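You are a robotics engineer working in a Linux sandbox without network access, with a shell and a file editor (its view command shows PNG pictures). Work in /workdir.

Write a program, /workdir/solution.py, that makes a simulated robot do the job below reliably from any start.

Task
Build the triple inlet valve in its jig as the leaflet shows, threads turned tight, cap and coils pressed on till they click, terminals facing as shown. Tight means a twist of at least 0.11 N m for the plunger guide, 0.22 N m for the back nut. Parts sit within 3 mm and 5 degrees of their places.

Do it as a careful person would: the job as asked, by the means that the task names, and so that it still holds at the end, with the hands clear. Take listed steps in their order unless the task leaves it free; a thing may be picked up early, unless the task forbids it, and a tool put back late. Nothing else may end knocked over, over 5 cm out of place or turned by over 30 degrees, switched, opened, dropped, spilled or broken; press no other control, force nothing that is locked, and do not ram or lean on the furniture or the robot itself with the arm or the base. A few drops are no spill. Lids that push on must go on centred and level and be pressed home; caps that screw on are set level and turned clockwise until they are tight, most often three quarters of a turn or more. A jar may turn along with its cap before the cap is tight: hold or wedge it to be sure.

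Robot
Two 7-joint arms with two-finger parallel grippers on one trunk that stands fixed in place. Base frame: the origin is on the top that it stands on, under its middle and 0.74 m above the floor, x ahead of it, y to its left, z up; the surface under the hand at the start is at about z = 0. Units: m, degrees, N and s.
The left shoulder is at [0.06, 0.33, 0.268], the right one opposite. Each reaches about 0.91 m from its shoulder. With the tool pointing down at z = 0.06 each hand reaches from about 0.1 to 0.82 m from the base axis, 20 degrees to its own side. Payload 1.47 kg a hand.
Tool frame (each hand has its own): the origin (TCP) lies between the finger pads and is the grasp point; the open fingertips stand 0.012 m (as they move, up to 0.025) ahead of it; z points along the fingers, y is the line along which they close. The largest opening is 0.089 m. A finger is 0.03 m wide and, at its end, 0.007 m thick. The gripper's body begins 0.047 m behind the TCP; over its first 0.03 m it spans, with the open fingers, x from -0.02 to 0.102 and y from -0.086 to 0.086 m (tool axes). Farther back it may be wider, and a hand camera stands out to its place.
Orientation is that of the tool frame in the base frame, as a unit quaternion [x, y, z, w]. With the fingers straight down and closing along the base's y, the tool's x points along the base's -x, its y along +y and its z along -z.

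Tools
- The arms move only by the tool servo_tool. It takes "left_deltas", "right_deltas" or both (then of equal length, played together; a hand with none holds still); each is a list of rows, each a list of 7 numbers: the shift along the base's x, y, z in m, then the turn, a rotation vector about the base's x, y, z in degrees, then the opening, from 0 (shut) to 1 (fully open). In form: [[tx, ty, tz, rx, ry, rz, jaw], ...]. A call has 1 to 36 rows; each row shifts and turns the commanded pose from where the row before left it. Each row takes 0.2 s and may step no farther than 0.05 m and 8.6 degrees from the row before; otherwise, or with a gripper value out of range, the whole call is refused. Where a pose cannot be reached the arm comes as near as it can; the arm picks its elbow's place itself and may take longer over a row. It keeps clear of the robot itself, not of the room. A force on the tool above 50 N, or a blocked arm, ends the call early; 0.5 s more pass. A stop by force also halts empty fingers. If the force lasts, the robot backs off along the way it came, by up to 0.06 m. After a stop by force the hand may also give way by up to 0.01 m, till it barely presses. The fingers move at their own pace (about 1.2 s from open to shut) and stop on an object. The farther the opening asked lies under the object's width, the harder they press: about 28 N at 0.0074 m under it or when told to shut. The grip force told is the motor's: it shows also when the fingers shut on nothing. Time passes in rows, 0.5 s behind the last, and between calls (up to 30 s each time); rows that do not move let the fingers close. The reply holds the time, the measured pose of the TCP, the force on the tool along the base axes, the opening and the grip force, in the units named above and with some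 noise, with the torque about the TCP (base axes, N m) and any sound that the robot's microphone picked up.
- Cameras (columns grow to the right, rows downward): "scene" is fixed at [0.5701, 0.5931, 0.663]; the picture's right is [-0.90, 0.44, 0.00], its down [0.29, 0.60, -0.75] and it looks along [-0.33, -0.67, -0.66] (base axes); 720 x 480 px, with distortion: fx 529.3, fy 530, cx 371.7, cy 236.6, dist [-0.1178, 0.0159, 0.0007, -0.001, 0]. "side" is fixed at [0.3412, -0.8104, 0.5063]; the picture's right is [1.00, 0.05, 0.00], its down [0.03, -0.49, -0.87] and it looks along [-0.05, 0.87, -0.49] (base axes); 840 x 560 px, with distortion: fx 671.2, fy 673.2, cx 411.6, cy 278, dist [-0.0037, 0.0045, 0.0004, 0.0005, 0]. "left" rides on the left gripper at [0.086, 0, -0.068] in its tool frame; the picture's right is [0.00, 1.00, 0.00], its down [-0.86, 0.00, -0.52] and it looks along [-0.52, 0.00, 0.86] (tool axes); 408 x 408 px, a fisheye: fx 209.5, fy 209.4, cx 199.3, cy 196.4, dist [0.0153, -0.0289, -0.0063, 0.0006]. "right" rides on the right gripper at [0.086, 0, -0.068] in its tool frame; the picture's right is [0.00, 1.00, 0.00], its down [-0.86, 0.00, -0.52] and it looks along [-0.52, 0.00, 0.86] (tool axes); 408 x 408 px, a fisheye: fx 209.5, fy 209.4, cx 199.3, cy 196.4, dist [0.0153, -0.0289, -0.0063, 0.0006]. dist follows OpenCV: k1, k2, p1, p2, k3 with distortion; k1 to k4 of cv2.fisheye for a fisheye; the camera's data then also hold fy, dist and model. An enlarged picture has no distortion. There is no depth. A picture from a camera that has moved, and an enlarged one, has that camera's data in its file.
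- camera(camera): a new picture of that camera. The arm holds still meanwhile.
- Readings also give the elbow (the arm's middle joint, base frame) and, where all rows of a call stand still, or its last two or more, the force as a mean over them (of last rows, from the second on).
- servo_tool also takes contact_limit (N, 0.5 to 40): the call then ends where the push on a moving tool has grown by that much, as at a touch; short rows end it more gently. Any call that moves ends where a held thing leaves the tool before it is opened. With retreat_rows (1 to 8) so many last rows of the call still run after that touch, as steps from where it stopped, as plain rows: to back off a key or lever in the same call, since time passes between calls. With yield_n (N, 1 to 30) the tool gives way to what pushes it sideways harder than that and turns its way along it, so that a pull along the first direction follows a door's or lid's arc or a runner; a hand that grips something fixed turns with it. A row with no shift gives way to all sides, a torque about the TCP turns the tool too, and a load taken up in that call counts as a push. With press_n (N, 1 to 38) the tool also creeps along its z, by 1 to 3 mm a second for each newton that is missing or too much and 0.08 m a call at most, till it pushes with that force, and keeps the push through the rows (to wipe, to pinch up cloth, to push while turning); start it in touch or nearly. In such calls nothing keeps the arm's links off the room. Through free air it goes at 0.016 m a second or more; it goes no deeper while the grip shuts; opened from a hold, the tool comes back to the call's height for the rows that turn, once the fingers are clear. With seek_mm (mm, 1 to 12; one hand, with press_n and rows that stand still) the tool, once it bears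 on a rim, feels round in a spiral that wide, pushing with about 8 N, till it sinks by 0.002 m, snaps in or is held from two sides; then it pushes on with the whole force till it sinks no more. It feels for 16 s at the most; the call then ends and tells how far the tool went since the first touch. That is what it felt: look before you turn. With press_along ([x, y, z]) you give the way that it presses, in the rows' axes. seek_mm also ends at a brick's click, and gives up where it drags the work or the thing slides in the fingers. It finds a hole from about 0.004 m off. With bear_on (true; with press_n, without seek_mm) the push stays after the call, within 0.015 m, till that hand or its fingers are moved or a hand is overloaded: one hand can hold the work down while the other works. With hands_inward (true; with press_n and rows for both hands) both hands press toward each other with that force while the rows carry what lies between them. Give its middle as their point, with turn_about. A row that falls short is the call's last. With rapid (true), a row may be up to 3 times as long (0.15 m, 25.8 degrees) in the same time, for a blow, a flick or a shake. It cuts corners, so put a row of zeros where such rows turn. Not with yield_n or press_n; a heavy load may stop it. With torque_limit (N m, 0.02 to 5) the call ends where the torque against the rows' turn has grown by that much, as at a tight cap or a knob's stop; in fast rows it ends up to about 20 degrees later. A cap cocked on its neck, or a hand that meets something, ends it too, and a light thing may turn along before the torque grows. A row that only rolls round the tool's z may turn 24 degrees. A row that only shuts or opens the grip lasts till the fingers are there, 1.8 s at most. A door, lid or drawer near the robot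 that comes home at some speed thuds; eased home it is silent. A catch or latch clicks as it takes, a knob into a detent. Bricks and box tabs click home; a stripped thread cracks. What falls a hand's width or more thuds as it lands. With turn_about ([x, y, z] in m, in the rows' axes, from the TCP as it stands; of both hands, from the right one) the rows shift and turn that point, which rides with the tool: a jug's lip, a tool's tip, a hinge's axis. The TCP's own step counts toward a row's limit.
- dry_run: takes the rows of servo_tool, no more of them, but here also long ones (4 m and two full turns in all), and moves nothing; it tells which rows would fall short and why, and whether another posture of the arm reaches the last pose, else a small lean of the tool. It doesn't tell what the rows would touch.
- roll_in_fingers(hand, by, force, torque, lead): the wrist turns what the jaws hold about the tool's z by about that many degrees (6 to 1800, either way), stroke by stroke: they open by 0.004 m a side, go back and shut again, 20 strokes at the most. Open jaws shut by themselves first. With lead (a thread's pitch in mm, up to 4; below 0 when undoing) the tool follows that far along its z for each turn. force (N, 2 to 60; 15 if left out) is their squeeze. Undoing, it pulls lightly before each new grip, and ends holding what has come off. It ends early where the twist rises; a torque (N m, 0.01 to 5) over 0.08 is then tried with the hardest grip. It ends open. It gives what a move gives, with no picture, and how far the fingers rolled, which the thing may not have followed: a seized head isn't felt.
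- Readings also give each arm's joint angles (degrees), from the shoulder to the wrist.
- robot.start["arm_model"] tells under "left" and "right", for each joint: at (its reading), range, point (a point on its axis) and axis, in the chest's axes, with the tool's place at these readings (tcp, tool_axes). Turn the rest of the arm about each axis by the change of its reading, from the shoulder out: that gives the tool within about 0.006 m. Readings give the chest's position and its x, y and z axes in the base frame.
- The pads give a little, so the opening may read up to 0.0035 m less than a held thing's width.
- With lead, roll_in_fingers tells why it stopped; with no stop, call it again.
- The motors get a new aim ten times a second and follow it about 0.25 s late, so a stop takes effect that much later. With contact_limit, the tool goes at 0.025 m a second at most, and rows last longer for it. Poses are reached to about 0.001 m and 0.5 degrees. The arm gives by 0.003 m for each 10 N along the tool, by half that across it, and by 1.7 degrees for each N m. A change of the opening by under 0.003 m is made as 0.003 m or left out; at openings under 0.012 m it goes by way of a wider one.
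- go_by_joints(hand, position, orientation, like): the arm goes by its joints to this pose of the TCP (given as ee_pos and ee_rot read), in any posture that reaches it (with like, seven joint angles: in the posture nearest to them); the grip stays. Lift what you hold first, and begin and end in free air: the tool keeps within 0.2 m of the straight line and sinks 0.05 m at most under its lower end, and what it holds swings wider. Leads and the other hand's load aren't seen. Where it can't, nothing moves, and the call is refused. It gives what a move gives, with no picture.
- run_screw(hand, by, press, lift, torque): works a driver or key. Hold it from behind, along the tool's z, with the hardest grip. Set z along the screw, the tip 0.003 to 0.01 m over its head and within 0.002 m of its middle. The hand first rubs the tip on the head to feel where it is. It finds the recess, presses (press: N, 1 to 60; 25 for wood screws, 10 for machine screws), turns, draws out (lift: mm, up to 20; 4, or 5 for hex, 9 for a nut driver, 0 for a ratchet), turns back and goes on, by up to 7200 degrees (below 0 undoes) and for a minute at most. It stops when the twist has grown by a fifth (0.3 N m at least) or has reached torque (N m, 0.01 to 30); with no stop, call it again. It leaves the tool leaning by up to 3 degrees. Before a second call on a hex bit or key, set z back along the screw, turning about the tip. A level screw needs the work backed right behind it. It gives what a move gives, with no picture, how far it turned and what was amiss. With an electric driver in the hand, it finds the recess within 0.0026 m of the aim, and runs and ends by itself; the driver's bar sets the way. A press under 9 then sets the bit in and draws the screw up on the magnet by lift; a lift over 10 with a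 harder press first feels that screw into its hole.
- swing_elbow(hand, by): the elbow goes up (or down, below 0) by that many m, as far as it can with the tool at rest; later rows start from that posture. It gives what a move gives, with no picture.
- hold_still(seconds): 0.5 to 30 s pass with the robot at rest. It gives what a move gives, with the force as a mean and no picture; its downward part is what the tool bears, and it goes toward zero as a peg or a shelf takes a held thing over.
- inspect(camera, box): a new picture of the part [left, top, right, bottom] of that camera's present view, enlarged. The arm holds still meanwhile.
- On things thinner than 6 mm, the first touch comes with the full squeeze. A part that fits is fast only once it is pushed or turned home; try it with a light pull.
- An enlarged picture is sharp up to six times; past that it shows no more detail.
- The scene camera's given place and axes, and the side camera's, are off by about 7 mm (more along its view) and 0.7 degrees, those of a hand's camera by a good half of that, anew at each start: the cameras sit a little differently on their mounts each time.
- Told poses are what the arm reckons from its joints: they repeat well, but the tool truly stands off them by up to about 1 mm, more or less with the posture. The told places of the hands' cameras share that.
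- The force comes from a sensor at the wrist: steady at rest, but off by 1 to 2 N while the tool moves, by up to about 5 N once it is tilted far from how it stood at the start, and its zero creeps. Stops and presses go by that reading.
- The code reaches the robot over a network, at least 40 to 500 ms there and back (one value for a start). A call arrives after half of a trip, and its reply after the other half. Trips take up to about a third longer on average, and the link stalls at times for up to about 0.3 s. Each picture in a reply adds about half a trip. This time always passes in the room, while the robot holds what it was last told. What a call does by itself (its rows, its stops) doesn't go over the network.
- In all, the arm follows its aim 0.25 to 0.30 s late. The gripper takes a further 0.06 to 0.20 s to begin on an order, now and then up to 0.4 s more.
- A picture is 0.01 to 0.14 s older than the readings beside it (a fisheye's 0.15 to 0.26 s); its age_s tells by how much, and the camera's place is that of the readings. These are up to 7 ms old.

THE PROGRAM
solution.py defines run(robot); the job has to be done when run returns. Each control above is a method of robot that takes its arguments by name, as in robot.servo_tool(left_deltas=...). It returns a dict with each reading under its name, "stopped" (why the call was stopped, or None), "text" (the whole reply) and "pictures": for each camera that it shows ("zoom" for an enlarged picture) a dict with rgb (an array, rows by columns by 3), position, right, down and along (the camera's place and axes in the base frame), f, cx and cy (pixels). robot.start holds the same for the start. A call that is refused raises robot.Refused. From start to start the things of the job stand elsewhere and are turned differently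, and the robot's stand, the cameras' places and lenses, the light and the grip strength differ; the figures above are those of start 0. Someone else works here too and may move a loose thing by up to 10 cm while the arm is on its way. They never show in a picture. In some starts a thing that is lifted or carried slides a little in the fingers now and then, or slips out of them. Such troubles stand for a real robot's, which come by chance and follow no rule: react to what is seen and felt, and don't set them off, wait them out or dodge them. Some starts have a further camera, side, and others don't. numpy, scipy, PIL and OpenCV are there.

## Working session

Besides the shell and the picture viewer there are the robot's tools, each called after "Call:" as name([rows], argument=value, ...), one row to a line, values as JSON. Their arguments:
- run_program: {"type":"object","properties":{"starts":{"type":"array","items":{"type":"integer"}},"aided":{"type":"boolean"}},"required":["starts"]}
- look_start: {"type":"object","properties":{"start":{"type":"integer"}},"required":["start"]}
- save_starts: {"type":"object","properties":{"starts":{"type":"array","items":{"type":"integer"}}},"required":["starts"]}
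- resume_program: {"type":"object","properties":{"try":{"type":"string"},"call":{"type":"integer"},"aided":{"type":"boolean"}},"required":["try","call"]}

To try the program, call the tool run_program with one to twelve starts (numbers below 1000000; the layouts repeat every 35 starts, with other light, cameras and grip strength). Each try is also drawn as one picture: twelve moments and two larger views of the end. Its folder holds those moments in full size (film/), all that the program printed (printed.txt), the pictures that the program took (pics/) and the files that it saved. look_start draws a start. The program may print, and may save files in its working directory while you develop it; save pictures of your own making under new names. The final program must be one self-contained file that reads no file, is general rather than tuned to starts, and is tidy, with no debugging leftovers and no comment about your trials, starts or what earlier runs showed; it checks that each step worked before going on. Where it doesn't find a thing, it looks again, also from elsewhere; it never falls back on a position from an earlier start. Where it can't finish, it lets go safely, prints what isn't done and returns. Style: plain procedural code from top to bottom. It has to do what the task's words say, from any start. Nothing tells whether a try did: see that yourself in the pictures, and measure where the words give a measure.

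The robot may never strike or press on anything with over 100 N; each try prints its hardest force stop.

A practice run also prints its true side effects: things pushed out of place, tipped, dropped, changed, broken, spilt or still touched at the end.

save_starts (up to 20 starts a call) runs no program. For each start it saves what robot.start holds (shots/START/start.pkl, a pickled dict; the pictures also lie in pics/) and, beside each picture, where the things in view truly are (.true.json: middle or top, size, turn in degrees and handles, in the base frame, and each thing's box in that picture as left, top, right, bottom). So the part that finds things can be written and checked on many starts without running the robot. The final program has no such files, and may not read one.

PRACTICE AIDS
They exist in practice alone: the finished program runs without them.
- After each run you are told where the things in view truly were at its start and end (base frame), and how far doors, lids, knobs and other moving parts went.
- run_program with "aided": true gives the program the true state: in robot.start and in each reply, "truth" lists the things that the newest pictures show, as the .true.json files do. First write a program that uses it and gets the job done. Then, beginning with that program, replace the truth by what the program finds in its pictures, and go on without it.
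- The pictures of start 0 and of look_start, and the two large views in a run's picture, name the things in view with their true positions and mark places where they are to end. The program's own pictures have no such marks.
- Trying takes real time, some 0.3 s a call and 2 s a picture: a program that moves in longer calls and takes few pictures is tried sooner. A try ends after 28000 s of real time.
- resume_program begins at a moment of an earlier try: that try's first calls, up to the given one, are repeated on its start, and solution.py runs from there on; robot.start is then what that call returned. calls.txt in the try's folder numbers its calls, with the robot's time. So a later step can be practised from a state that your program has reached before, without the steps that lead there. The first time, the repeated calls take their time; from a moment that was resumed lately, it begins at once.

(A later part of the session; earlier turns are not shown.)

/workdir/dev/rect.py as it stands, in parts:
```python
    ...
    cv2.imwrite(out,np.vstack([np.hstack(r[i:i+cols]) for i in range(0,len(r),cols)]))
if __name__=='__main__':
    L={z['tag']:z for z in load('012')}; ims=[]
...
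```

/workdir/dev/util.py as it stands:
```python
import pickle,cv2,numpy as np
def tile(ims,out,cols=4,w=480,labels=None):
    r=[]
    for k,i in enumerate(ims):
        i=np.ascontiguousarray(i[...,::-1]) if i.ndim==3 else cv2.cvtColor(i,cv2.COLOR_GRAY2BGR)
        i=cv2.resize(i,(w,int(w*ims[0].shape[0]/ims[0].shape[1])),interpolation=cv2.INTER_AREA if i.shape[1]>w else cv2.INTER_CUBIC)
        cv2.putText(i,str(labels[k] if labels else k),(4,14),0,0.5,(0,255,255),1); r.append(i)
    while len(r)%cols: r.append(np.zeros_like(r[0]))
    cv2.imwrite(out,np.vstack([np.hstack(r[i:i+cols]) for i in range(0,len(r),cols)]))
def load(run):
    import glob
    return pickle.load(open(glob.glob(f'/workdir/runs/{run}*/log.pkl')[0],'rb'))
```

```bash
cd /workdir; cat > src/a_head.py <<'E'
"""Builds the triple inlet valve in its jig, with the two hand cameras as the only eyes.

Lengths are in mm and angles in degrees; a pose is a 4 x 4 matrix in the base frame.
"""
import cv2
import numpy as np
from scipy import ndimage
from scipy.optimize import least_squares
from scipy.spatial.transform import Rotation


# ---------------------------------------------------------------- poses

def pose(at=(0, 0, 0), rotation=np.eye(3)):
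    T = np.eye(4)
    T[:3, :3], T[:3, 3] = rotation, at
    return T


def turn(x=0.0, y=0.0, z=0.0):
    return Rotation.from_rotvec([x, y, z], degrees=True).as_matrix()


def turn_of(rotation):
    return Rotation.from_matrix(rotation[:3, :3]).as_rotvec(degrees=True)


def apply(T, points):
    return np.asarray(points, float) @ T[:3, :3].T + T[:3, 3]


def shifted(T, by):
    return pose(T[:3, 3] + by, T[:3, :3])


def yaw_of(T):
    return np.degrees(np.arctan2(T[1, 0], T[0, 0]))


def wrap(angle):
    return (angle + 180) % 360 - 180


def unit(v):
    return v / (np.linalg.norm(v, axis=-1, keepdims=True) + 1e-9)


inverse, norm = np.linalg.inv, np.linalg.norm
UP = np.array([0.0, 0.0, 1.0])

E
cat > src/b_shapes.py <<'E'

# ---------------------------------------------------------------- shapes of the things

AIR, DARK, GREY, LIGHT, RED, GREEN, BLUE, BRASS, METAL = range(9)


def lathe(colour, outline, x=0.0, y=0.0):
    """A turned solid: its closed outline as (height, radius), running up the outside."""
    return dict(colour=colour, outline=np.array(outline, float), axis=np.array([x, y, 0.0]))


def rod(colour, z0, z1, r, x=0.0, y=0.0):
    return lathe(colour, [(z0, 0), (z0, r), (z1, r), (z1, 0)], x, y)


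def block(colour, xs, ys, zs):
    return dict(colour=colour, low=np.array([xs[0], ys[0], zs[0]], float),
                high=np.array([xs[1], ys[1], zs[1]], float))


CUPS = (-50.0, 0.0, 50.0)
INLET = 55.0
CUP_OUTLINE = [(0, 0), (0, 5), (1, 6), (20, 6), (20, 14), (21, 15), (34, 15), (34, 11.9), (41.5, 11.9),
               (42, 11.4), (42, 9.5), (36.5, 9.5), (36.5, 0)]
NECK_OUTLINE = [(42, 9.4), (42, 13), (52, 13), (52.5, 12.5), (61.4, 12.5), (62, 11.9), (62, 9.4)]
SHAPES = {
    'jig': [block(GREY, (-40, 85), (-100, 100), (0, 6)), block(GREY, (-15, 15), (-68, 68), (6, 30)),
            rod(GREY, 6, 30, 12, INLET), rod(AIR, 8, 30, 4.4, INLET)]
           + [rod(AIR, 8, 30, 6.3, 0, y) for y in CUPS],
    'stand': [block(DARK, (-18, 18), (-60, 60), (0, 12))] + [rod(AIR, 2, 12, 4.5, 0, y) for y in (-40, 0, 40)],
    'body': [lathe(LIGHT, CUP_OUTLINE, 0, y) for y in CUPS] + [rod(DARK, 36, 36.6, 2.9, 0, y) for y in CUPS]
            + [block(LIGHT, (-7, 7), (-50, 50), (20.5, 33.5)), block(LIGHT, (0, INLET), (-8, 8), (20.5, 33.5)),
               block(LIGHT, (INLET - 15, INLET + 15), (-15, 15), (20, 42)), rod(LIGHT, 0, 20, 4, INLET),
               lathe(LIGHT, NECK_OUTLINE, INLET)],
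    'bracket': [block(BRASS, (-18, 18), (-40, 40), (7, 9)), block(BRASS, (-18, -16), (-40, 40), (0, 7)),
                block(BRASS, (16, 18), (-40, 40), (0, 7)), rod(AIR, 7, 9, 13.5),
                rod(AIR, 7, 9, 2.5, 0, -30), rod(AIR, 7, 9, 2.5, 0, 30)],
    'nut': [lathe(DARK, [(0, 13), (0, 18.1), (8, 18.1), (8, 13)])],
    'limiter': [lathe(GREEN, [(0, 0), (0, 8), (1, 9), (10, 9), (11, 8), (11, 0)]),
                rod(DARK, 10.5, 11, 4.2), rod(DARK, 0, 0.5, 4.2)],
    'filter': [lathe(LIGHT, [(0, 0), (0, 7.5), (1.5, 9), (14, 9), (14, 0)]),
               block(LIGHT, (-6.2, 6.2), (-1.5, 1.5), (14, 23))],
    'cap': [lathe(RED, [(0, 13), (0, 15), (17, 15), (18, 14), (18, 0), (16, 0), (16, 13)])],
    'diaphragm': [lathe(DARK, [(0, 0), (0, 8), (1, 9), (4, 9), (5, 8.3), (5, 0)]),
                  lathe(LIGHT, [(5, 0), (5, 6.5), (13, 6.5), (13, 5), (12, 4.3), (6, 4.3), (6, 0)])],
    'plunger': [lathe(METAL, [(0, 0), (0, 3), (1, 4), (21, 4), (22, 3), (22, 0)]), rod(DARK, 1, 3, 4),
                rod(METAL, 22, 30, 2.6)],
    'guide': [lathe(GREY, [(0, 12.3), (0, 15.3), (17, 15.3), (18, 14.3), (18, 6.4), (46, 6.4), (47, 5.4),
                           (47, 0), (44, 0), (44, 4.5), (16, 4.5), (16, 7), (9, 7), (9, 12.3)])],
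    'coil': [block(BLUE, (-15, 15), (-14, 14), (1.2, 24.8)), block(METAL, (-12.4, 12.4), (-15.5, 15.5), (0, 26)),
             block(BLUE, (-19.7, -15), (-9, 9), (10, 23)), block(BRASS, (-27.5, -19.7), (-4.2, -3.4), (14, 20)),
             block(BRASS, (-27.5, -19.7), (3.4, 4.2), (14, 20)), rod(AIR, 0, 26, 7.2)],
}


def edges_of_lathe(solid, step):
    """Rows of (point, normal of one face, normal of the other, is it a crease)."""
    outline, rows = solid['outline'], []
    sides = np.roll(outline, -1, 0) - outline
    faces = unit(np.c_[-sides[:, 1], sides[:, 0] * (-1 if solid['colour'] == AIR else 1)])

    def swept(zr, angles):
        return np.c_[zr[1] * np.cos(angles), zr[1] * np.sin(angles), np.full(len(angles), zr[0])]

    for k, corner in enumerate(outline):
        if corner[1] > 0:
            a = np.linspace(0, 2 * np.pi, max(20, int(6.3 * corner[1] / step)), endpoint=False)
            rows.append(np.c_[swept(corner, a) + solid['axis'], swept(faces[k - 1], a), swept(faces[k], a),
                              np.ones(len(a))])
        if corner[1] > 0 and faces[k, 1] > 0.9 and sides[k, 0] > 1.5:
            a, count = np.radians(np.arange(0, 360, 6.0)), int(sides[k, 0] / step) + 1
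            for t in (np.arange(count) + 0.5) / count:
                rows.append(np.c_[swept(corner + t * sides[k], a) + solid['axis'], swept(faces[k], a - np.pi / 60),
                                  swept(faces[k], a + np.pi / 60), np.zeros(len(a))])
    return np.vstack(rows)


def edges_of_block(solid, step):
    ends, rows = (solid['low'], solid['high']), []
    for along, b, c in ((0, 1, 2), (1, 2, 0), (2, 0, 1)):
        count = int((ends[1][along] - ends[0][along]) / step) + 1
        for i, j in ((0, 0), (0, 1), (1, 0), (1, 1)):
            row = np.zeros((count, 10))
            row[:, along] = np.interp(np.arange(count) + 0.5, [0, count], [ends[0][along], ends[1][along]])
            row[:, b], row[:, c], row[:, 3 + b], row[:, 6 + c], row[:, 9] = ends[i][b], ends[j][c], 2 * i - 1, 2 * j - 1, 1
            rows.append(row)
    return np.vstack(rows)


def make_model(solids):
    """Edge points for fitting, and a voxel grid of colours for casting rays."""
    def edges(step):
        return np.vstack([(edges_of_lathe if 'outline' in s else edges_of_block)(s, step) for s in solids])

    rough = edges(3.0)[:, :3]
    low, high = rough.min(0), rough.max(0)
    cell = max(0.3, norm(high - low) / 250)
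    rows = edges(max(0.8, norm(high - low) / 80))
    x, y, z = np.ix_(*[np.arange(a - 1.5 * cell, b + 2 * cell, cell) for a, b in zip(low, high)])
    grid = np.zeros((x.size, y.size, z.size), np.uint8)
    for s in solids:
        if 'outline' in s:
            section = np.zeros((800, 800), np.uint8)
            cv2.fillPoly(section, [np.int32(s['outline'][:, ::-1] * 10)], 1)
            r = np.hypot(x - s['axis'][0], y - s['axis'][1])
            inside = section[np.int32(np.where(z < 0, 799, np.minimum(z * 10, 799))), np.int32(np.minimum(r * 10, 799))] > 0
        else:
            inside = ((x >= s['low'][0]) & (x <= s['high'][0]) & (y >= s['low'][1]) & (y <= s['high'][1])
                      & (z >= s['low'][2]) & (z <= s['high'][2]))
        grid[inside] = s['colour']
    middle = (low + high) / 2
    return dict(points=rows[:, :3], n1=rows[:, 3:6], n2=rows[:, 6:9], crease=rows[:, 9] > 0, grid=grid, cell=cell,
                corner=low - 2 * cell, middle=middle, radius=norm(rows[:, :3] - middle, axis=1).max(),
                rough=rough[::max(1, len(rough) // 600)])


MODELS = {kind: make_model(solids) for kind, solids in SHAPES.items()}


def colour_at(model, points):
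    index = np.clip((points - model['corner']) / model['cell'], 0, np.array(model['grid'].shape) - 1).astype(int)
    return model['grid'][index[..., 0], index[..., 1], index[..., 2]]


def cast(model, starts, directions):
    """The colour that each ray meets first; all in the model's own frame."""
    middle = ((model['middle'] - starts) * directions).sum(-1)
    t = np.maximum(middle - model['radius'], 0)[:, None] + np.arange(0, 2 * model['radius'], 2.5 * model['cell'])
    met = colour_at(model, starts[..., None, :] + t[..., None] * directions[:, None])
    return met[np.arange(len(met)), (met > 0).argmax(1)]

E
cat > src/c_vision.py <<'E'

# ---------------------------------------------------------------- finding a shape in pictures

MAT_HUE = np.array([-0.25, -0.16])


def project(pic, points):
    q = apply(inverse(pic['eye']), points)
    return q[..., :2] / np.maximum(q[..., 2:], 1.0) * pic['f'] + pic['centre']


def rays(pic, pixels):
    q = (np.asarray(pixels, float) - pic['centre']) / pic['f']
    return unit(np.concatenate([q, np.ones(q.shape[:-1] + (1,))], -1) @ pic['eye'][:3, :3].T)


def on_level(pic, pixels, height):
    d, eye = rays(pic, pixels), pic['eye'][:3, 3]
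    return eye + d * (height - eye[2]) / np.minimum(d[..., 2:], -1e-3)


def in_frame(pic, pixels, margin=2):
    return ((pixels >= margin) & (pixels <= np.array(pic['rgb'].shape[1::-1]) - 1 - margin)).all(-1)


def mm_per_pixel(pic, point):
    return max(apply(inverse(pic['eye']), point)[2], 1.0) / pic['f']


def colour_maps(rgb):
    """How well each pixel suits each colour, judged against the mat; the map of AIR is the mat itself."""
    smooth = cv2.GaussianBlur(rgb.astype(np.float32), (0, 0), 0.8) + 4
    hue = np.log(smooth[..., [0, 2]] / smooth[..., 1:2])
    mat_hue, mat_level = MAT_HUE, 105.0
    for reach in (0.12, 0.08):
        near = norm(hue - mat_hue, axis=-1) < reach
        if near.mean() > 0.05:
            mat_hue, mat_level = np.median(hue[near], 0), np.median(smooth[..., 1][near])
    a, b = np.moveaxis(hue - mat_hue, -1, 0)
    level = smooth[..., 1] / mat_level

    def over(value, start, full):
        return np.clip((value - start) / (full - start), 0, 1)

    mat = over(np.hypot(a, b), 0.15, 0.08) * over(level, 0.25, 0.4)
    plain = (1 - mat) * over(np.hypot(a - 0.25, b - 0.12), 0.35, 0.22)
    maps = {AIR: mat, DARK: (1 - mat) * over(level, 0.8, 0.5) * over(np.hypot(a - 0.2, b - 0.1), 0.5, 0.3),
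            GREY: plain * over(level, 0.3, 0.5), LIGHT: plain * over(level, 0.45, 0.8),
            RED: over(a, 0.6, 0.9), GREEN: over(a + b, -0.25, -0.5) * over(a, -0.1, -0.25),
            BLUE: over(b, 0.35, 0.6) * over(a, 0.3, 0.1), BRASS: over(a - b, 0.25, 0.45) * over(a, 0.9, 0.6) * over(b, 0.05, -0.1),
            METAL: 0.5 + 0.5 * (1 - mat)}
    return np.array([maps[c] for c in range(len(maps))], np.float32)


def edge_maps(rgb):
    """How clear an edge each pixel shows, for each of eight directions of its normal."""
    smooth = cv2.GaussianBlur(np.log(rgb.astype(np.float32) + 25), (0, 0), 0.7)
    gx, gy = cv2.Sobel(smooth, cv2.CV_32F, 1, 0) / 8, cv2.Sobel(smooth, cv2.CV_32F, 0, 1) / 8
    xx, yy, xy = (gx * gx).sum(-1), (gy * gy).sum(-1), (gx * gy).sum(-1)
    strength, angle = np.tanh(np.sqrt(xx + yy) / 0.08), 0.5 * np.arctan2(2 * xy, xx - yy)
    return np.array([strength * np.cos(angle - k * np.pi / 8) ** 8 for k in range(8)], np.float32)


def reduced(pic, factor):
    """A smaller copy of the picture with its edge and colour maps."""
    size = max(16, int(pic['rgb'].shape[1] * min(factor, 1)))
    factor = size / pic['rgb'].shape[1]
    rgb = cv2.resize(pic['rgb'], None, fx=factor, fy=factor, interpolation=cv2.INTER_AREA)
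    return dict(eye=pic['eye'], f=pic['f'] * factor, centre=(pic['centre'] + 0.5) * factor - 0.5, rgb=rgb,
                maps=np.pad(np.concatenate([edge_maps(rgb), colour_maps(rgb)]), ((0, 0), (1, 1), (1, 1))))


def unblocked(points, eye, blockers):
    free = np.ones(len(points), bool)
    for model, T in blockers:
        back = inverse(T)
        starts, goal = apply(back, points), apply(back, eye)
        way = unit(goal - starts)
        near = norm(np.cross(model['middle'] - starts, way), axis=1) < model['radius']
        free[near] &= cast(model, starts[near] + way[near], way[near]) == AIR
    return free


def seen_edges(model, T, pic, blockers=(), most=2000):
    """The model's edge points that the picture can show: in the model's frame, as pixels, and their normals."""
    eye = apply(inverse(T), pic['eye'][:3, 3])
    way = unit(eye - model['points'])
    front1, front2 = (way * model['n1']).sum(1) > 0, (way * model['n2']).sum(1) > 0
    k = np.flatnonzero((front1 != front2) | (model['crease'] & front1))
    k = k[np.linspace(0, len(k) - 1, min(len(k), most)).astype(int)]
    outside = model['points'][k] + (unit(model['n1'][k] + model['n2'][k]) + way[k]) * model['cell']
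    k = k[cast(model, outside, way[k]) == AIR]
    k = k[unblocked(apply(T, model['points'][k]), pic['eye'][:3, 3], blockers)]
    pixels = project(pic, apply(T, model['points'][k]))
    along = unit(project(pic, apply(T, model['points'][k] + 0.1 * unit(np.cross(model['n1'][k], model['n2'][k])))) - pixels)
    return model['points'][k], pixels, along[:, ::-1] * [-1, 1]


def seen_colours(model, T, pic, blockers=()):
    """Pixels on and just around the model, and the colour that each should show."""
    box = project(pic, apply(T, model['rough']))
    low, high = box.min(0), box.max(0)
    step = np.sqrt((high - low).prod() / 300)
    pixels = np.stack(np.meshgrid(*[np.arange(a - 1.5 * step, b + 2 * step, step) for a, b in zip(low, high)]), -1)
    way = rays(pic, pixels.reshape(-1, 2))
    eye = pic['eye'][:3, 3]
    colours = cast(model, apply(inverse(T), eye), way @ T[:3, :3]).reshape(pixels.shape[:2])
    keep = ndimage.binary_dilation(colours > 0, iterations=2).ravel()
    keep &= unblocked(eye + way * norm(apply(T, model['middle']) - eye), eye, blockers)
    return pixels.reshape(-1, 2)[keep], colours.ravel()[keep]


def colour_weights(colours):
    """Small patches of a colour count for more than their area."""
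    weights = np.bincount(colours, minlength=1)[colours] ** -0.5
    return weights / (weights.sum() + 1e-9)


def slide(model, T, small, reach, blockers=()):
    """Slides the posed model over a reduced picture; gives the best score and the pose that has it."""
    _, pixels, normals = seen_edges(model, T, small, blockers, 400)
    patches, colours = seen_colours(model, T, small, blockers)
    channels = np.r_[np.round(np.arctan2(normals[:, 1], normals[:, 0]) * 8 / np.pi).astype(int) % 8, 8 + colours]
    weights = np.r_[np.full(len(pixels), 0.5 / max(len(pixels), 1)), 0.5 * colour_weights(colours)].astype(np.float32)
    middle = apply(T, model['middle'])
    shifts = np.arange(-1, 1.001, 1 / max(1, np.ceil(reach / mm_per_pixel(small, middle))))
    shifts = np.round(shifts * (len(shifts) // 2)).astype(int)
    u, v = np.round(np.r_[pixels, patches].T).astype(int)[..., None] + shifts + 1
    maps = small['maps']
    scores = np.tensordot(weights, maps[channels[:, None, None], np.clip(v, 0, maps.shape[1] - 1)[:, :, None],
                                        np.clip(u, 0, maps.shape[2] - 1)[:, None, :]], 1)
    dv, du = np.unravel_index(scores.argmax(), scores.shape)
    return scores.max(), shifted(T, on_level(small, project(small, middle) + shifts[[du, dv]], middle[2]) - middle)


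def edges_across(pic, pixels, normals, reach):
    """Along each normal: the offsets, in pixels, of the edges within reach and how clear they are."""
    if 'smooth' not in pic:
        pic['smooth'] = cv2.GaussianBlur(pic['rgb'].astype(np.float32), (0, 0), 0.9)
    offsets = np.arange(-np.ceil(reach) - 2, np.ceil(reach) + 3)
    line = pixels[:, None] + offsets[:, None] * normals[:, None]
    profile = sum(cv2.remap(pic['smooth'], np.float32(line + side * normals[:, None, ::-1] * [-1, 1]), None,
                            cv2.INTER_LINEAR, borderMode=cv2.BORDER_REPLICATE) for side in (-1.5, 0, 1.5)) / 3
    slope = norm(profile[:, 2:] - profile[:, :-2], axis=-1) / 2
    before, here, after = slope[:, :-2], slope[:, 1:-1], slope[:, 2:]
    peak = (here > before) & (here >= after)
    exact = offsets[2:-2] + peak * 0.5 * (before - after) / np.minimum(before - 2 * here + after, -1e-6)
    contrast = np.maximum(here - 0.6, 0) / (profile[:, 2:-2].mean(-1) + 25)
    return exact, peak * np.tanh(contrast / 0.05)


def fit(model, T, pics, slack, blockers=None, axes=np.eye(3), start=1.5):
    """Draws the model's edges onto the pictures' edges. slack is how far the pose may be off along and
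    about the axes (0 holds it fast). Gives the pose, the share of edges found, and the matched points."""
    slack = np.array(slack, float)
    free, moved = slack > 0, np.zeros(6)
    for blur in (start, start / 2.5, 0.0):
        middle, views = apply(T, model['middle']), []
        for k, pic in enumerate(pics):
            points, pixels, normals = seen_edges(model, T, pic, blockers[k] if blockers else ())
            inside = in_frame(pic, pixels, 4)
            if inside.sum() >= 10:
                scale = mm_per_pixel(pic, middle)
                sigma = max(blur / scale, 0.2 / scale, 0.8)
                points, pixels, normals = points[inside], pixels[inside], normals[inside]
                views.append((pic, points, pixels, normals, sigma, *edges_across(pic, pixels, normals, 3 * sigma + 1)))
        if not views:
            return T, 0.0, []
        for _ in range(6):
            H, g, found, matches = np.zeros((6, 6)), np.zeros(6), [], []
            middle = apply(T, model['middle'])
            for pic, points, pixels, normals, sigma, offsets, clear in views:
                here = apply(T, points)
                now = project(pic, here)
                gaps = offsets - ((now - pixels) * normals).sum(1)[:, None]
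                votes = clear * np.exp(-0.5 * (gaps / sigma) ** 2)
                total = votes.sum(1)
                gap, weight = (votes * gaps).sum(1) / (total + 1e-9), total / (total + 0.3)
                pull = np.stack([((project(pic, here + 0.01 * e) - now) * normals).sum(1) * 100 for e in axes.T], 1)
                J = np.c_[pull, np.radians(np.cross((here - middle) @ axes, pull))]
                H += J.T @ (J * weight[:, None]) / sigma ** 2
                g += J.T @ (gap * weight) / sigma ** 2
                found.append(np.minimum(total, 1))
                matches.append((points, now + gap[:, None] * normals, normals, weight))
            prior, step = 10 / slack[free] ** 2, np.zeros(6)
            step[free] = np.linalg.solve(H[np.ix_(free, free)] + np.diag(prior), g[free] - prior * moved[free])
            moved += step
            spin = turn(*axes @ step[3:])
            T = pose(middle + axes @ step[:3] - spin @ middle, spin) @ T
    return T, np.concatenate(found).mean(), matches

E
cat > dev/lib.py <<'E'
import sys,glob,pickle,time; sys.path.insert(0,'/workdir/dev')
from util import tile,load
for _f in sorted(glob.glob('/workdir/src/[a-z]_*.py')): exec(compile(open(_f).read(),_f,'exec'))
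def topic(z,c=None):
    A=np.column_stack([z['right'],z['down'],z['along']]).astype(float); u,_,vt=np.linalg.svd(A); E=pose(np.array(z['position'])*1000,u@vt)
    if c is not None: E=E@pose(c[:3]*1000,turn(*np.degrees(c[3:])))
    return dict(rgb=z['rgb'],eye=E,f=z['f'],centre=np.array([z['cx'],z['cy']]))
def overlay(pic,items,s=2,gamma=0.7,crop=None):
    im=cv2.resize((255*(pic['rgb']/255.)**gamma).astype(np.uint8),None,fx=s,fy=s,interpolation=cv2.INTER_CUBIC); allp=[]
    for it in items:
        model,T=it[:2]; model=MODELS[model] if isinstance(model,str) else model
        _,px,_=seen_edges(model,T,pic,it[2] if len(it)>2 else ()); allp.append(px)
        for p in px:
            if abs(p).max()<5000: cv2.circle(im,tuple(np.int32(np.round(((p+.5)*s-.5)*8))),6,(255,0,255),-1,cv2.LINE_AA,3)
    if crop and allp:
        p=np.vstack(allp)*s; c=(p.min(0)+p.max(0))/2; h=int((p.max(0)-p.min(0)).max()/2*crop)+4
        im=cv2.getRectSubPix(im,(2*h,2*h),tuple(map(float,c)))
    return im
E
cat > dev/t1.py <<'E'
exec(open('/workdir/dev/lib.py').read())
L=load('007'); CL=np.load('dev/cal_left0.npy'); ims=[]
t=time.time()
for kind,idx,T,show in (('jig',range(26),pose((353.6,-50.5,0)),(0,12,16)),('body',range(26,47),pose((252.8,4.5,0),turn(z=174.6)),(26,27,28)),('stand',range(59,63),None,(59,61))):
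    P=[topic(L[i],CL) for i in idx]
    if T is None:
        c=on_level(P[1],(214,198),12)*[1,1,0]; sm=reduced(P[1],0.3); sc,T=max((slide(MODELS[kind],pose(c,turn(z=a)),sm,10) for a in range(0,180,6)),key=lambda q:q[0])
    T,s,_=fit(MODELS[kind],T,P,(3,3,0,0,0,3)); print(kind,T[:3,3].round(2),yaw_of(T).round(2),s,time.time()-t)
    for i in show: ims.append(overlay(topic(L[i],CL),[(kind,T)]))
tile(ims,'dev/a.png',cols=3,w=660)
E
python3 dev/t1.py
```

```text
jig [353.19 -50.63   0.  ] -0.1 0.40887207342371074 0.5246210098266602
body [252.68   4.43   0.  ] 174.55 0.5112042919665833 1.250577449798584
stand [278.49 170.18   0.  ] 0.04 0.44750286497220126 1.5165672302246094
```

View /workdir/dev/a.png

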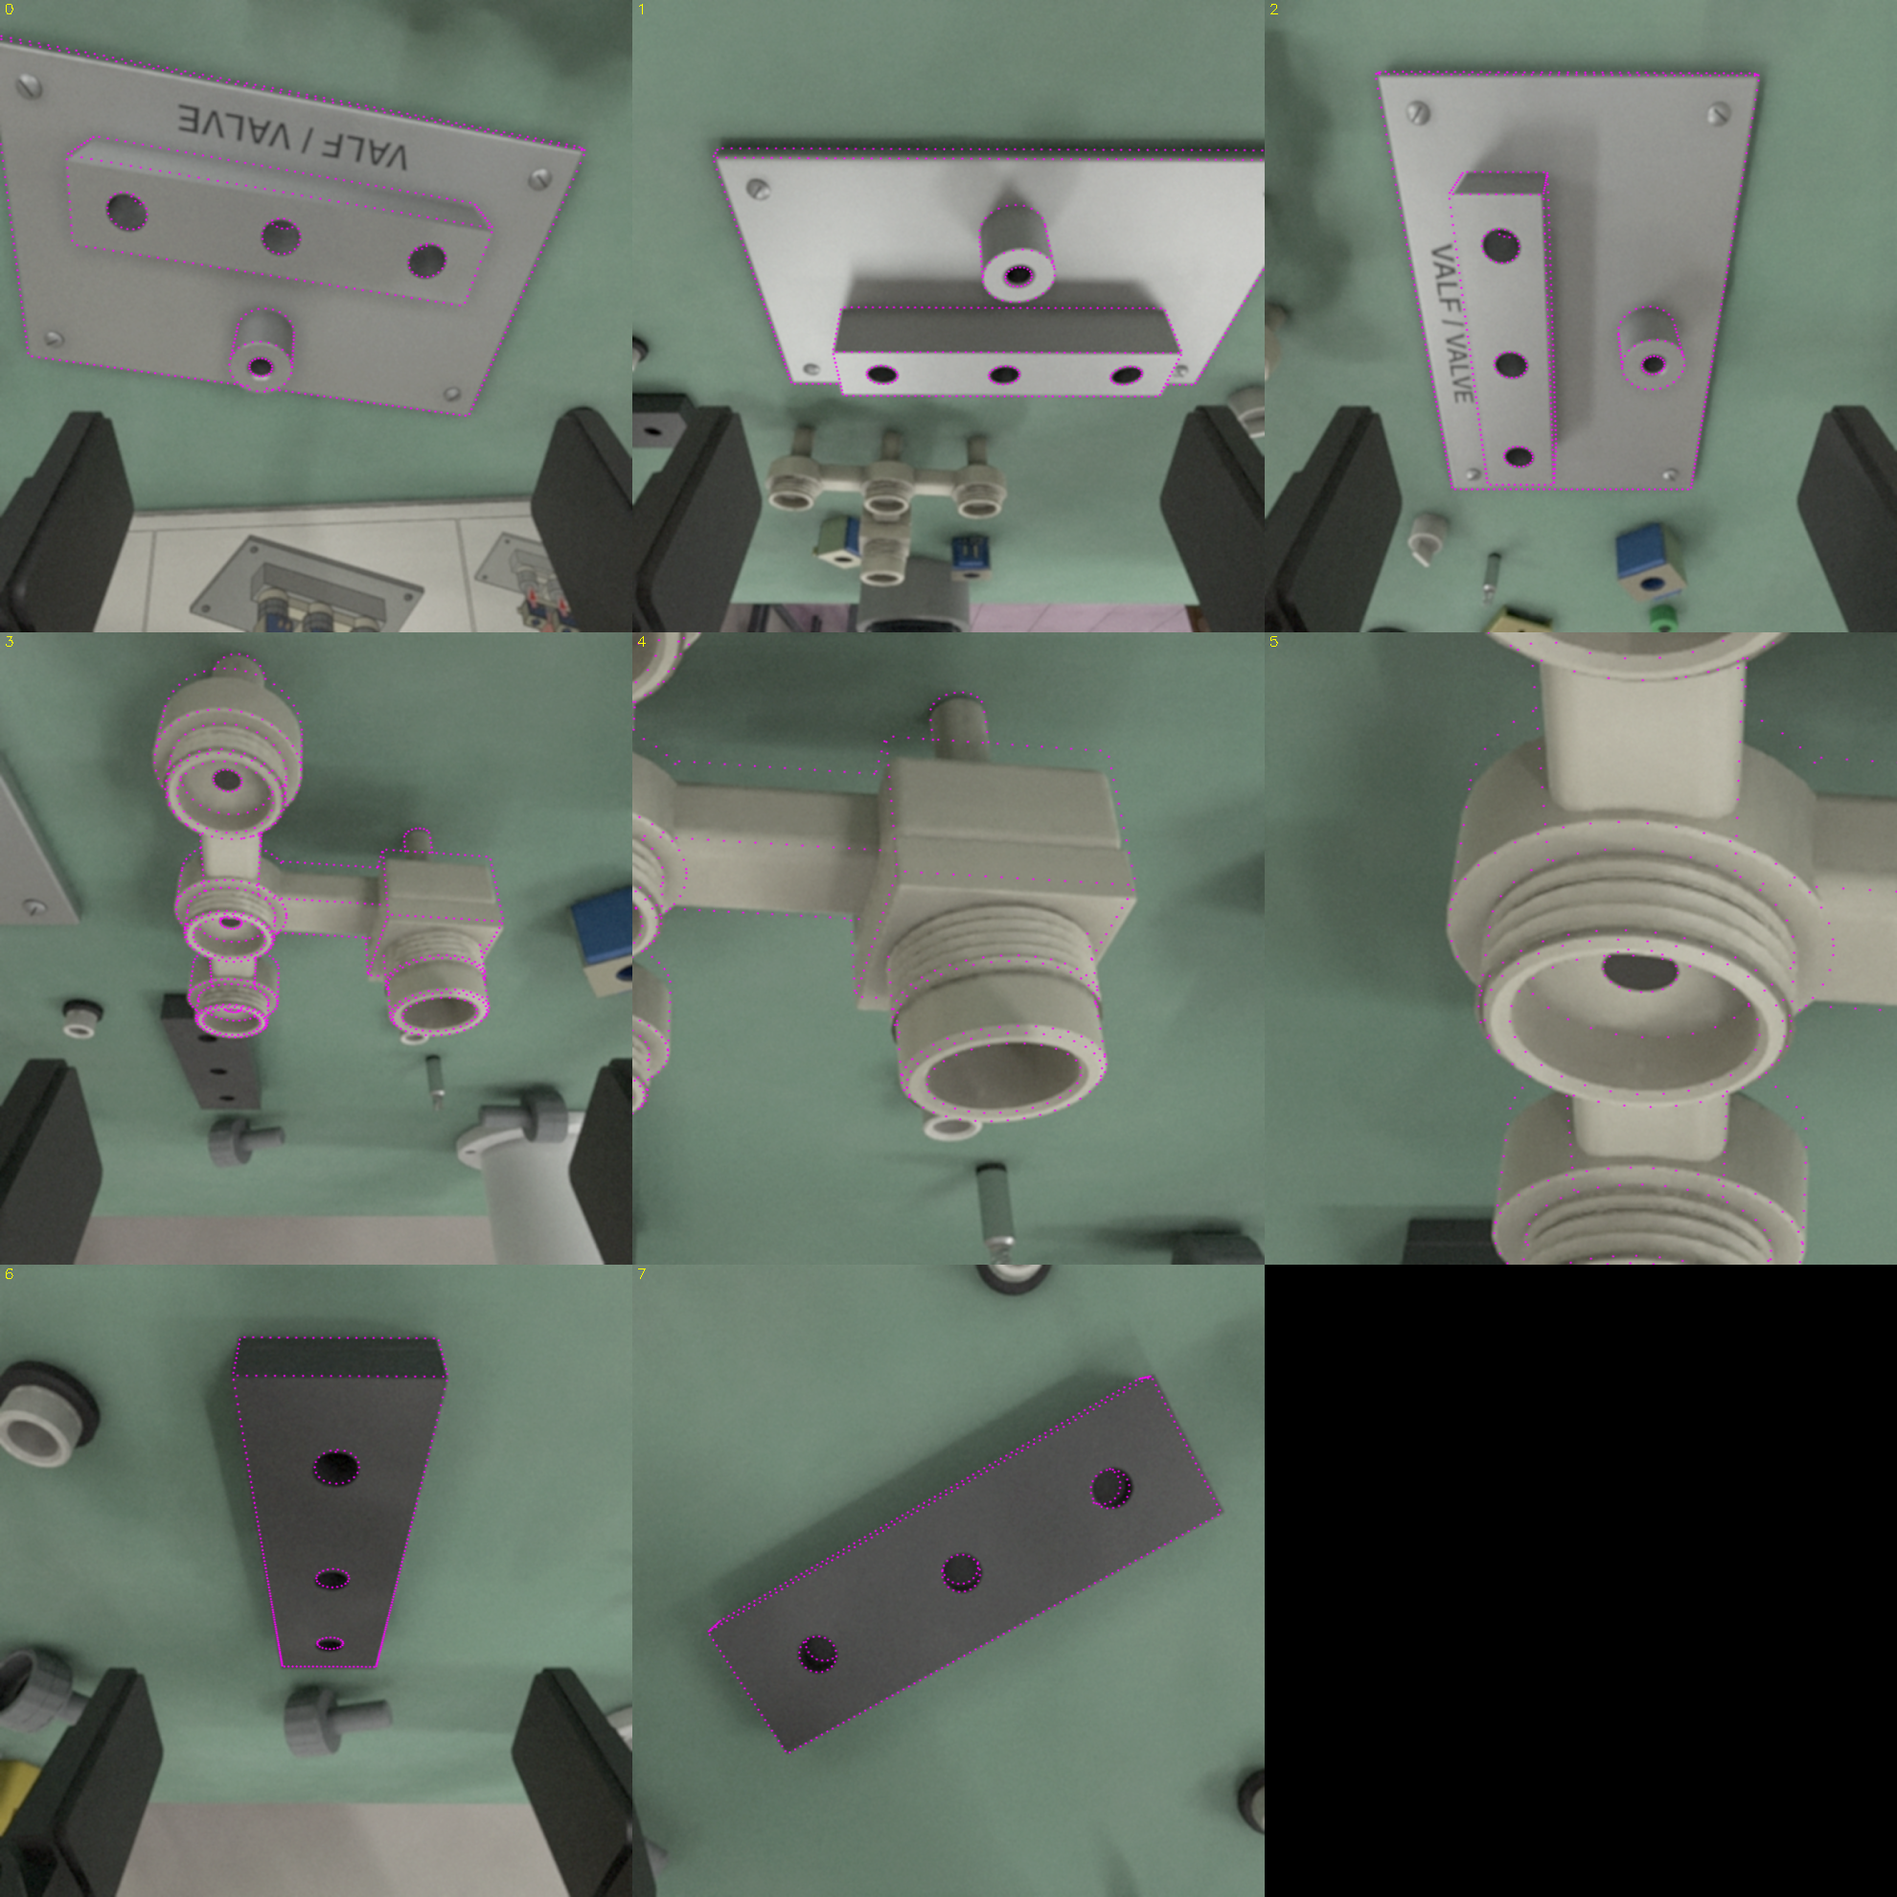

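```bash
cd /workdir; cat > dev/refine.py <<'E'
exec(open('/workdir/dev/lib.py').read())
from collections import defaultdict
def refine(kind,views,rng=2.0,minn=25):
    M=MODELS[kind]; key={}
    axes_=[s['axis'] for s in SHAPES[kind] if 'axis' in s]
    data=defaultdict(list)
    for pic,T in views:
        pts,px,nr=seen_edges(M,T,pic,most=9000); ok=in_frame(pic,px,6); pts,px,nr=pts[ok],px[ok],nr[ok]
        if len(pts)<5: continue
        sc=mm_per_pixel(pic,apply(T,M['middle'])); off,cl=edges_across(pic,px,nr,rng*1.5/sc)
        idx={tuple(p):k for k,p in enumerate(M['points'])}
        for p,u,n,o,c in zip(pts,px,nr,off,cl):
            k=idx[tuple(p)]; n1,n2=M['n1'][k],M['n2'][k]
            if abs(n1).max()>.9999 and abs(n2).max()>.9999 and abs(n1@n2)<1e-6 and not any(abs(np.cross(unit((p-a)*[1,1,0]),n1+n2)[2])<1e-6 and abs(n1[2]+n2[2])>.5 and min(abs(n1[2]),abs(n2[2]))<1e-9 and any(abs(norm((p-a)[:2])-r)<1e-6 for s in SHAPES[kind] if 'axis' in s for r in s['outline'][:,1]) for a in axes_):
                b,c_=abs(n1).argmax(),abs(n2).argmax(); g=('xyz'[b],round(p[b],1),'xyz'[c_],round(p[c_],1)); e1,e2=np.eye(3)[b],np.eye(3)[c_]
            else:
                a=min(axes_,key=lambda a:min(abs(norm((p-a)[:2])-r) for s in SHAPES[kind] if 'axis' in s and (s['axis']==a).all() for r in s['outline'][:,1]))
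                e1,e2=unit((p-a)*[1,1,0]),UP
                g=('r',round(norm((p-a)[:2]),1),'z',round(p[2],1)) if M['crease'][k] else ('wall',round(norm((p-a)[:2]),1),'',0)
            J=[(project(pic,apply(T,p+e*.1))-u)@n*10 for e in (e1,e2)]
            m=c>0.02
            if m.any(): data[g].append((J,o[m],c[m],max(.8,.12/sc)))
    d=np.arange(-rng,rng+.01,.1); A,B=np.meshgrid(d,d,indexing='ij')
    out=[]
    for g,v in sorted(data.items()):
        if len(v)<minn: continue
        S=sum((c*np.exp(-.5*((o-(J[0]*A+J[1]*B)[...,None])/s)**2)).sum(-1) for J,o,c,s in v)/len(v); S2=S*np.exp(-(A**2+B**2)*.04)
        i,j=np.unravel_index(S2.argmax(),S.shape); m=len(d)//2
        out.append(f"{g[0]}{g[1]:g}>{g[1]+d[i]:.1f} {g[2]}{g[3]:g}>{g[3]+d[j]:.1f} n{len(v)} {S[m,m]:.2f}>{S[i,j]:.2f}")
    print(kind,' | '.join(out))
def search(kind,pic,rests,h=10):
    c=on_level(pic,(204,204),h)*[1,1,0]; M=MODELS[kind]; sm=reduced(pic,mm_per_pixel(pic,c)/(M['radius']/25)); o=[]
    for R,yaws in rests:
        for a in yaws:
            Q=turn(z=a)@R; z=-(M['rough']@Q.T)[:,2].min(); m=Q@M['middle']
            o.append(slide(M,pose(c+[-m[0],-m[1],z],Q),sm,14))
    return max(o,key=lambda q:q[0])
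if __name__=='__main__':
    L=load('007'); CL=np.load('dev/cal_left0.npy'); ims=[]
    for kind,idx,T in (('jig',range(26),pose((353.6,-50.5,0))),('body',range(26,47),pose((252.8,4.5,0),turn(z=174.6))),('diaphragm',range(47,51),None),('plunger',range(51,55),None),('guide',range(55,59),None)):
        P=[topic(L[i],CL) for i in idx]
        if T is None:
            sc,T=search(kind,P[1],[(turn(y=90),range(0,360,10))] if kind=='guide' else [(np.eye(3),[0])]); print(sc)
            T,s,_=fit(MODELS[kind],T,P,(3,3,.3,0,0,3)); print(T[:3,3].round(2),s); ims+=[overlay(p,[(kind,T)],crop=1.2) for p in P]
        refine(kind,[(p,T) for p in P],minn=40 if kind in('jig','body') else 12,rng=3 if kind=='body' else 1.5)
    tile(ims,'dev/a.png',cols=4,w=480)
E
python3 dev/refine.py
```

```text
jig r4.4>4.4 z30>29.2 n520 0.46>0.75 | r6.3>6.1 z8>7.4 n93 0.29>0.39 | r6.3>6.3 z30>30.2 n1390 0.86>0.89 | r12>12.0 z6>6.2 n286 0.54>0.56 | r12>11.9 z30>30.0 n640 0.56>0.57 | wall12>12.0 0>0.0 n467 0.70>0.70 | x-15>-14.1 y-68>-68.1 n53 0.22>0.53 | x-15>-14.1 y68>67.8 n124 0.14>0.81 | x15>14.1 y-68>-68.1 n117 0.36>0.79 | x15>14.2 y68>67.9 n162 0.36>0.71 | y-100>-99.5 z6>5.8 n301 0.41>0.70 | y-68>-68.1 z30>30.4 n170 0.42>0.48 | y68>67.9 z6>6.1 n65 0.62>0.66 | y68>68.0 z30>30.2 n281 0.49>0.51 | y100>98.6 z0>-0.2 n86 0.06>0.89 | y100>99.3 z6>5.4 n818 0.21>0.82 | z0>-0.6 x-40>-38.8 n128 0.04>0.57 | z0>0.5 x85>84.1 n205 0.12>0.85 | z6>5.3 x-40>-39.7 n1090 0.47>0.91 | z6>6.3 x-15>-14.1 n315 0.07>0.34 | z6>6.1 x15>14.1 n728 0.10>0.38 | z6>5.8 x85>84.5 n1178 0.45>0.86 | z30>30.2 x-15>-14.1 n1087 0.20>0.51 | z30>30.1 x15>14.1 n1109 0.16>0.78
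body r2.9>2.8 z36.6>36.5 n547 0.73>0.76 | r9.4>9.0 z42>40.0 n108 0.10>0.35 | r9.4>9.5 z62>61.7 n392 0.60>0.71 | r9.5>11.4 z36.5>37.6 n554 0.32>0.45 | r9.5>9.5 z42>41.7 n791 0.65>0.70 | r11.4>11.4 z42>42.0 n991 0.72>0.72 | r11.9>11.5 z34>33.7 n557 0.39>0.46 | r11.9>11.4 z41.5>41.9 n976 0.42>0.72 | r11.9>12.6 z62>61.4 n490 0.33>0.59 | r12.5>12.4 z52.5>52.9 n268 0.51>0.59 | r12.5>12.6 z61.4>61.4 n486 0.55>0.60 | r13>12.7 z42>42.3 n135 0.30>0.44 | r13>12.4 z52>52.9 n320 0.47>0.56 | r15>14.8 z21>22.9 n317 0.30>0.61 | r15>15.3 z34>33.9 n1261 0.43>0.59 | wall11.9>11.3 0>0.0 n225 0.34>0.64 | wall12.5>12.5 0>0.0 n140 0.63>0.63 | wall13>13.2 0>0.0 n140 0.48>0.52 | wall15>15.2 0>0.0 n309 0.60>0.72 | x40>40.2 y-15>-14.7 n146 0.30>0.44 | x40>40.4 y15>14.7 n158 0.32>0.45 | x70>70.0 y-15>-14.3 n44 0.22>0.61 | x70>69.7 y15>14.4 n44 0.18>0.64 | y-15>-14.7 z20>22.8 n56 0.11>0.76 | y-15>-15.0 z42>44.1 n158 0.40>0.68 | y-8>-7.8 z20.5>20.6 n135 0.31>0.48 | y-8>-7.8 z33.5>33.0 n264 0.32>0.49 | y8>7.8 z20.5>23.5 n102 0.23>0.73 | y8>8.0 z33.5>32.6 n270 0.42>0.59 | y15>14.4 z20>19.5 n56 0.13>0.50 | y15>15.1 z42>43.9 n156 0.30>0.66 | z20>20.6 x40>40.4 n81 0.14>0.30 | z20.5>20.1 x-7>-5.4 n78 0.10>0.66 | z20.5>21.3 x7>6.8 n123 0.43>0.75 | z33.5>31.9 x-7>-6.9 n320 0.35>0.54 | z33.5>33.0 x7>7.1 n335 0.44>0.48 | z42>44.1 x40>40.2 n197 0.20>0.49 | z42>43.8 x70>70.1 n94 0.14>0.80
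0.8630999
[336.25 122.72   0.62] 0.6591234344287329
diaphragm r4.3>4.3 z6>6.6 n50 0.41>0.61 | r4.3>4.3 z12>12.5 n121 0.54>0.71 | r5>4.3 z13>12.6 n156 0.35>0.71 | r6.5>6.5 z13>12.8 n204 0.65>0.71 | r8>8.6 z0>0.2 n13 0.19>0.93 | r8.3>9.1 z5>4.3 n217 0.36>0.55 | r9>9.1 z1>1.3 n124 0.67>0.72 | r9>9.1 z4>4.3 n236 0.42>0.55 | wall6.5>6.5 0>0.0 n88 0.66>0.66 | wall9>9.1 0>0.0 n32 0.64>0.67
0.6612518
[3.9349e+02 1.5055e+02 2.1000e-01] 0.7436030671110448
plunger r2.6>2.3 z30>29.6 n80 0.46>0.58 | r3>2.9 z22>22.1 n59 0.47>0.58 | r4>4.0 z1>1.0 n118 0.69>0.69 | r4>4.2 z3>3.3 n63 0.65>0.72 | r4>4.0 z21>21.1 n99 0.51>0.54 | wall2.6>2.6 0>0.0 n88 0.58>0.58 | wall4>3.9 0>0.0 n232 0.50>0.51
0.75615066
[405.31 238.29  15.33] 0.49671296328703934
guide r5.4>5.1 z47>47.1 n53 0.60>0.62 | r6.4>6.3 z18>17.9 n27 0.74>0.83 | r6.4>6.5 z46>45.8 n96 0.42>0.58 | r7>6.8 z9>9.2 n36 0.22>0.73 | r7>6.0 z16>16.0 n18 0.21>0.63 | r12.3>13.2 z0>0.0 n288 0.36>0.57 | r12.3>12.6 z9>8.7 n42 0.06>0.33 | r14.3>14.6 z18>18.0 n193 0.56>0.65 | r15.3>15.2 z0>0.0 n416 0.43>0.45 | r15.3>15.4 z17>16.2 n228 0.07>0.60 | wall6.4>6.5 0>0.0 n233 0.47>0.66 | wall15.3>15.4 0>0.0 n176 0.47>0.60
```

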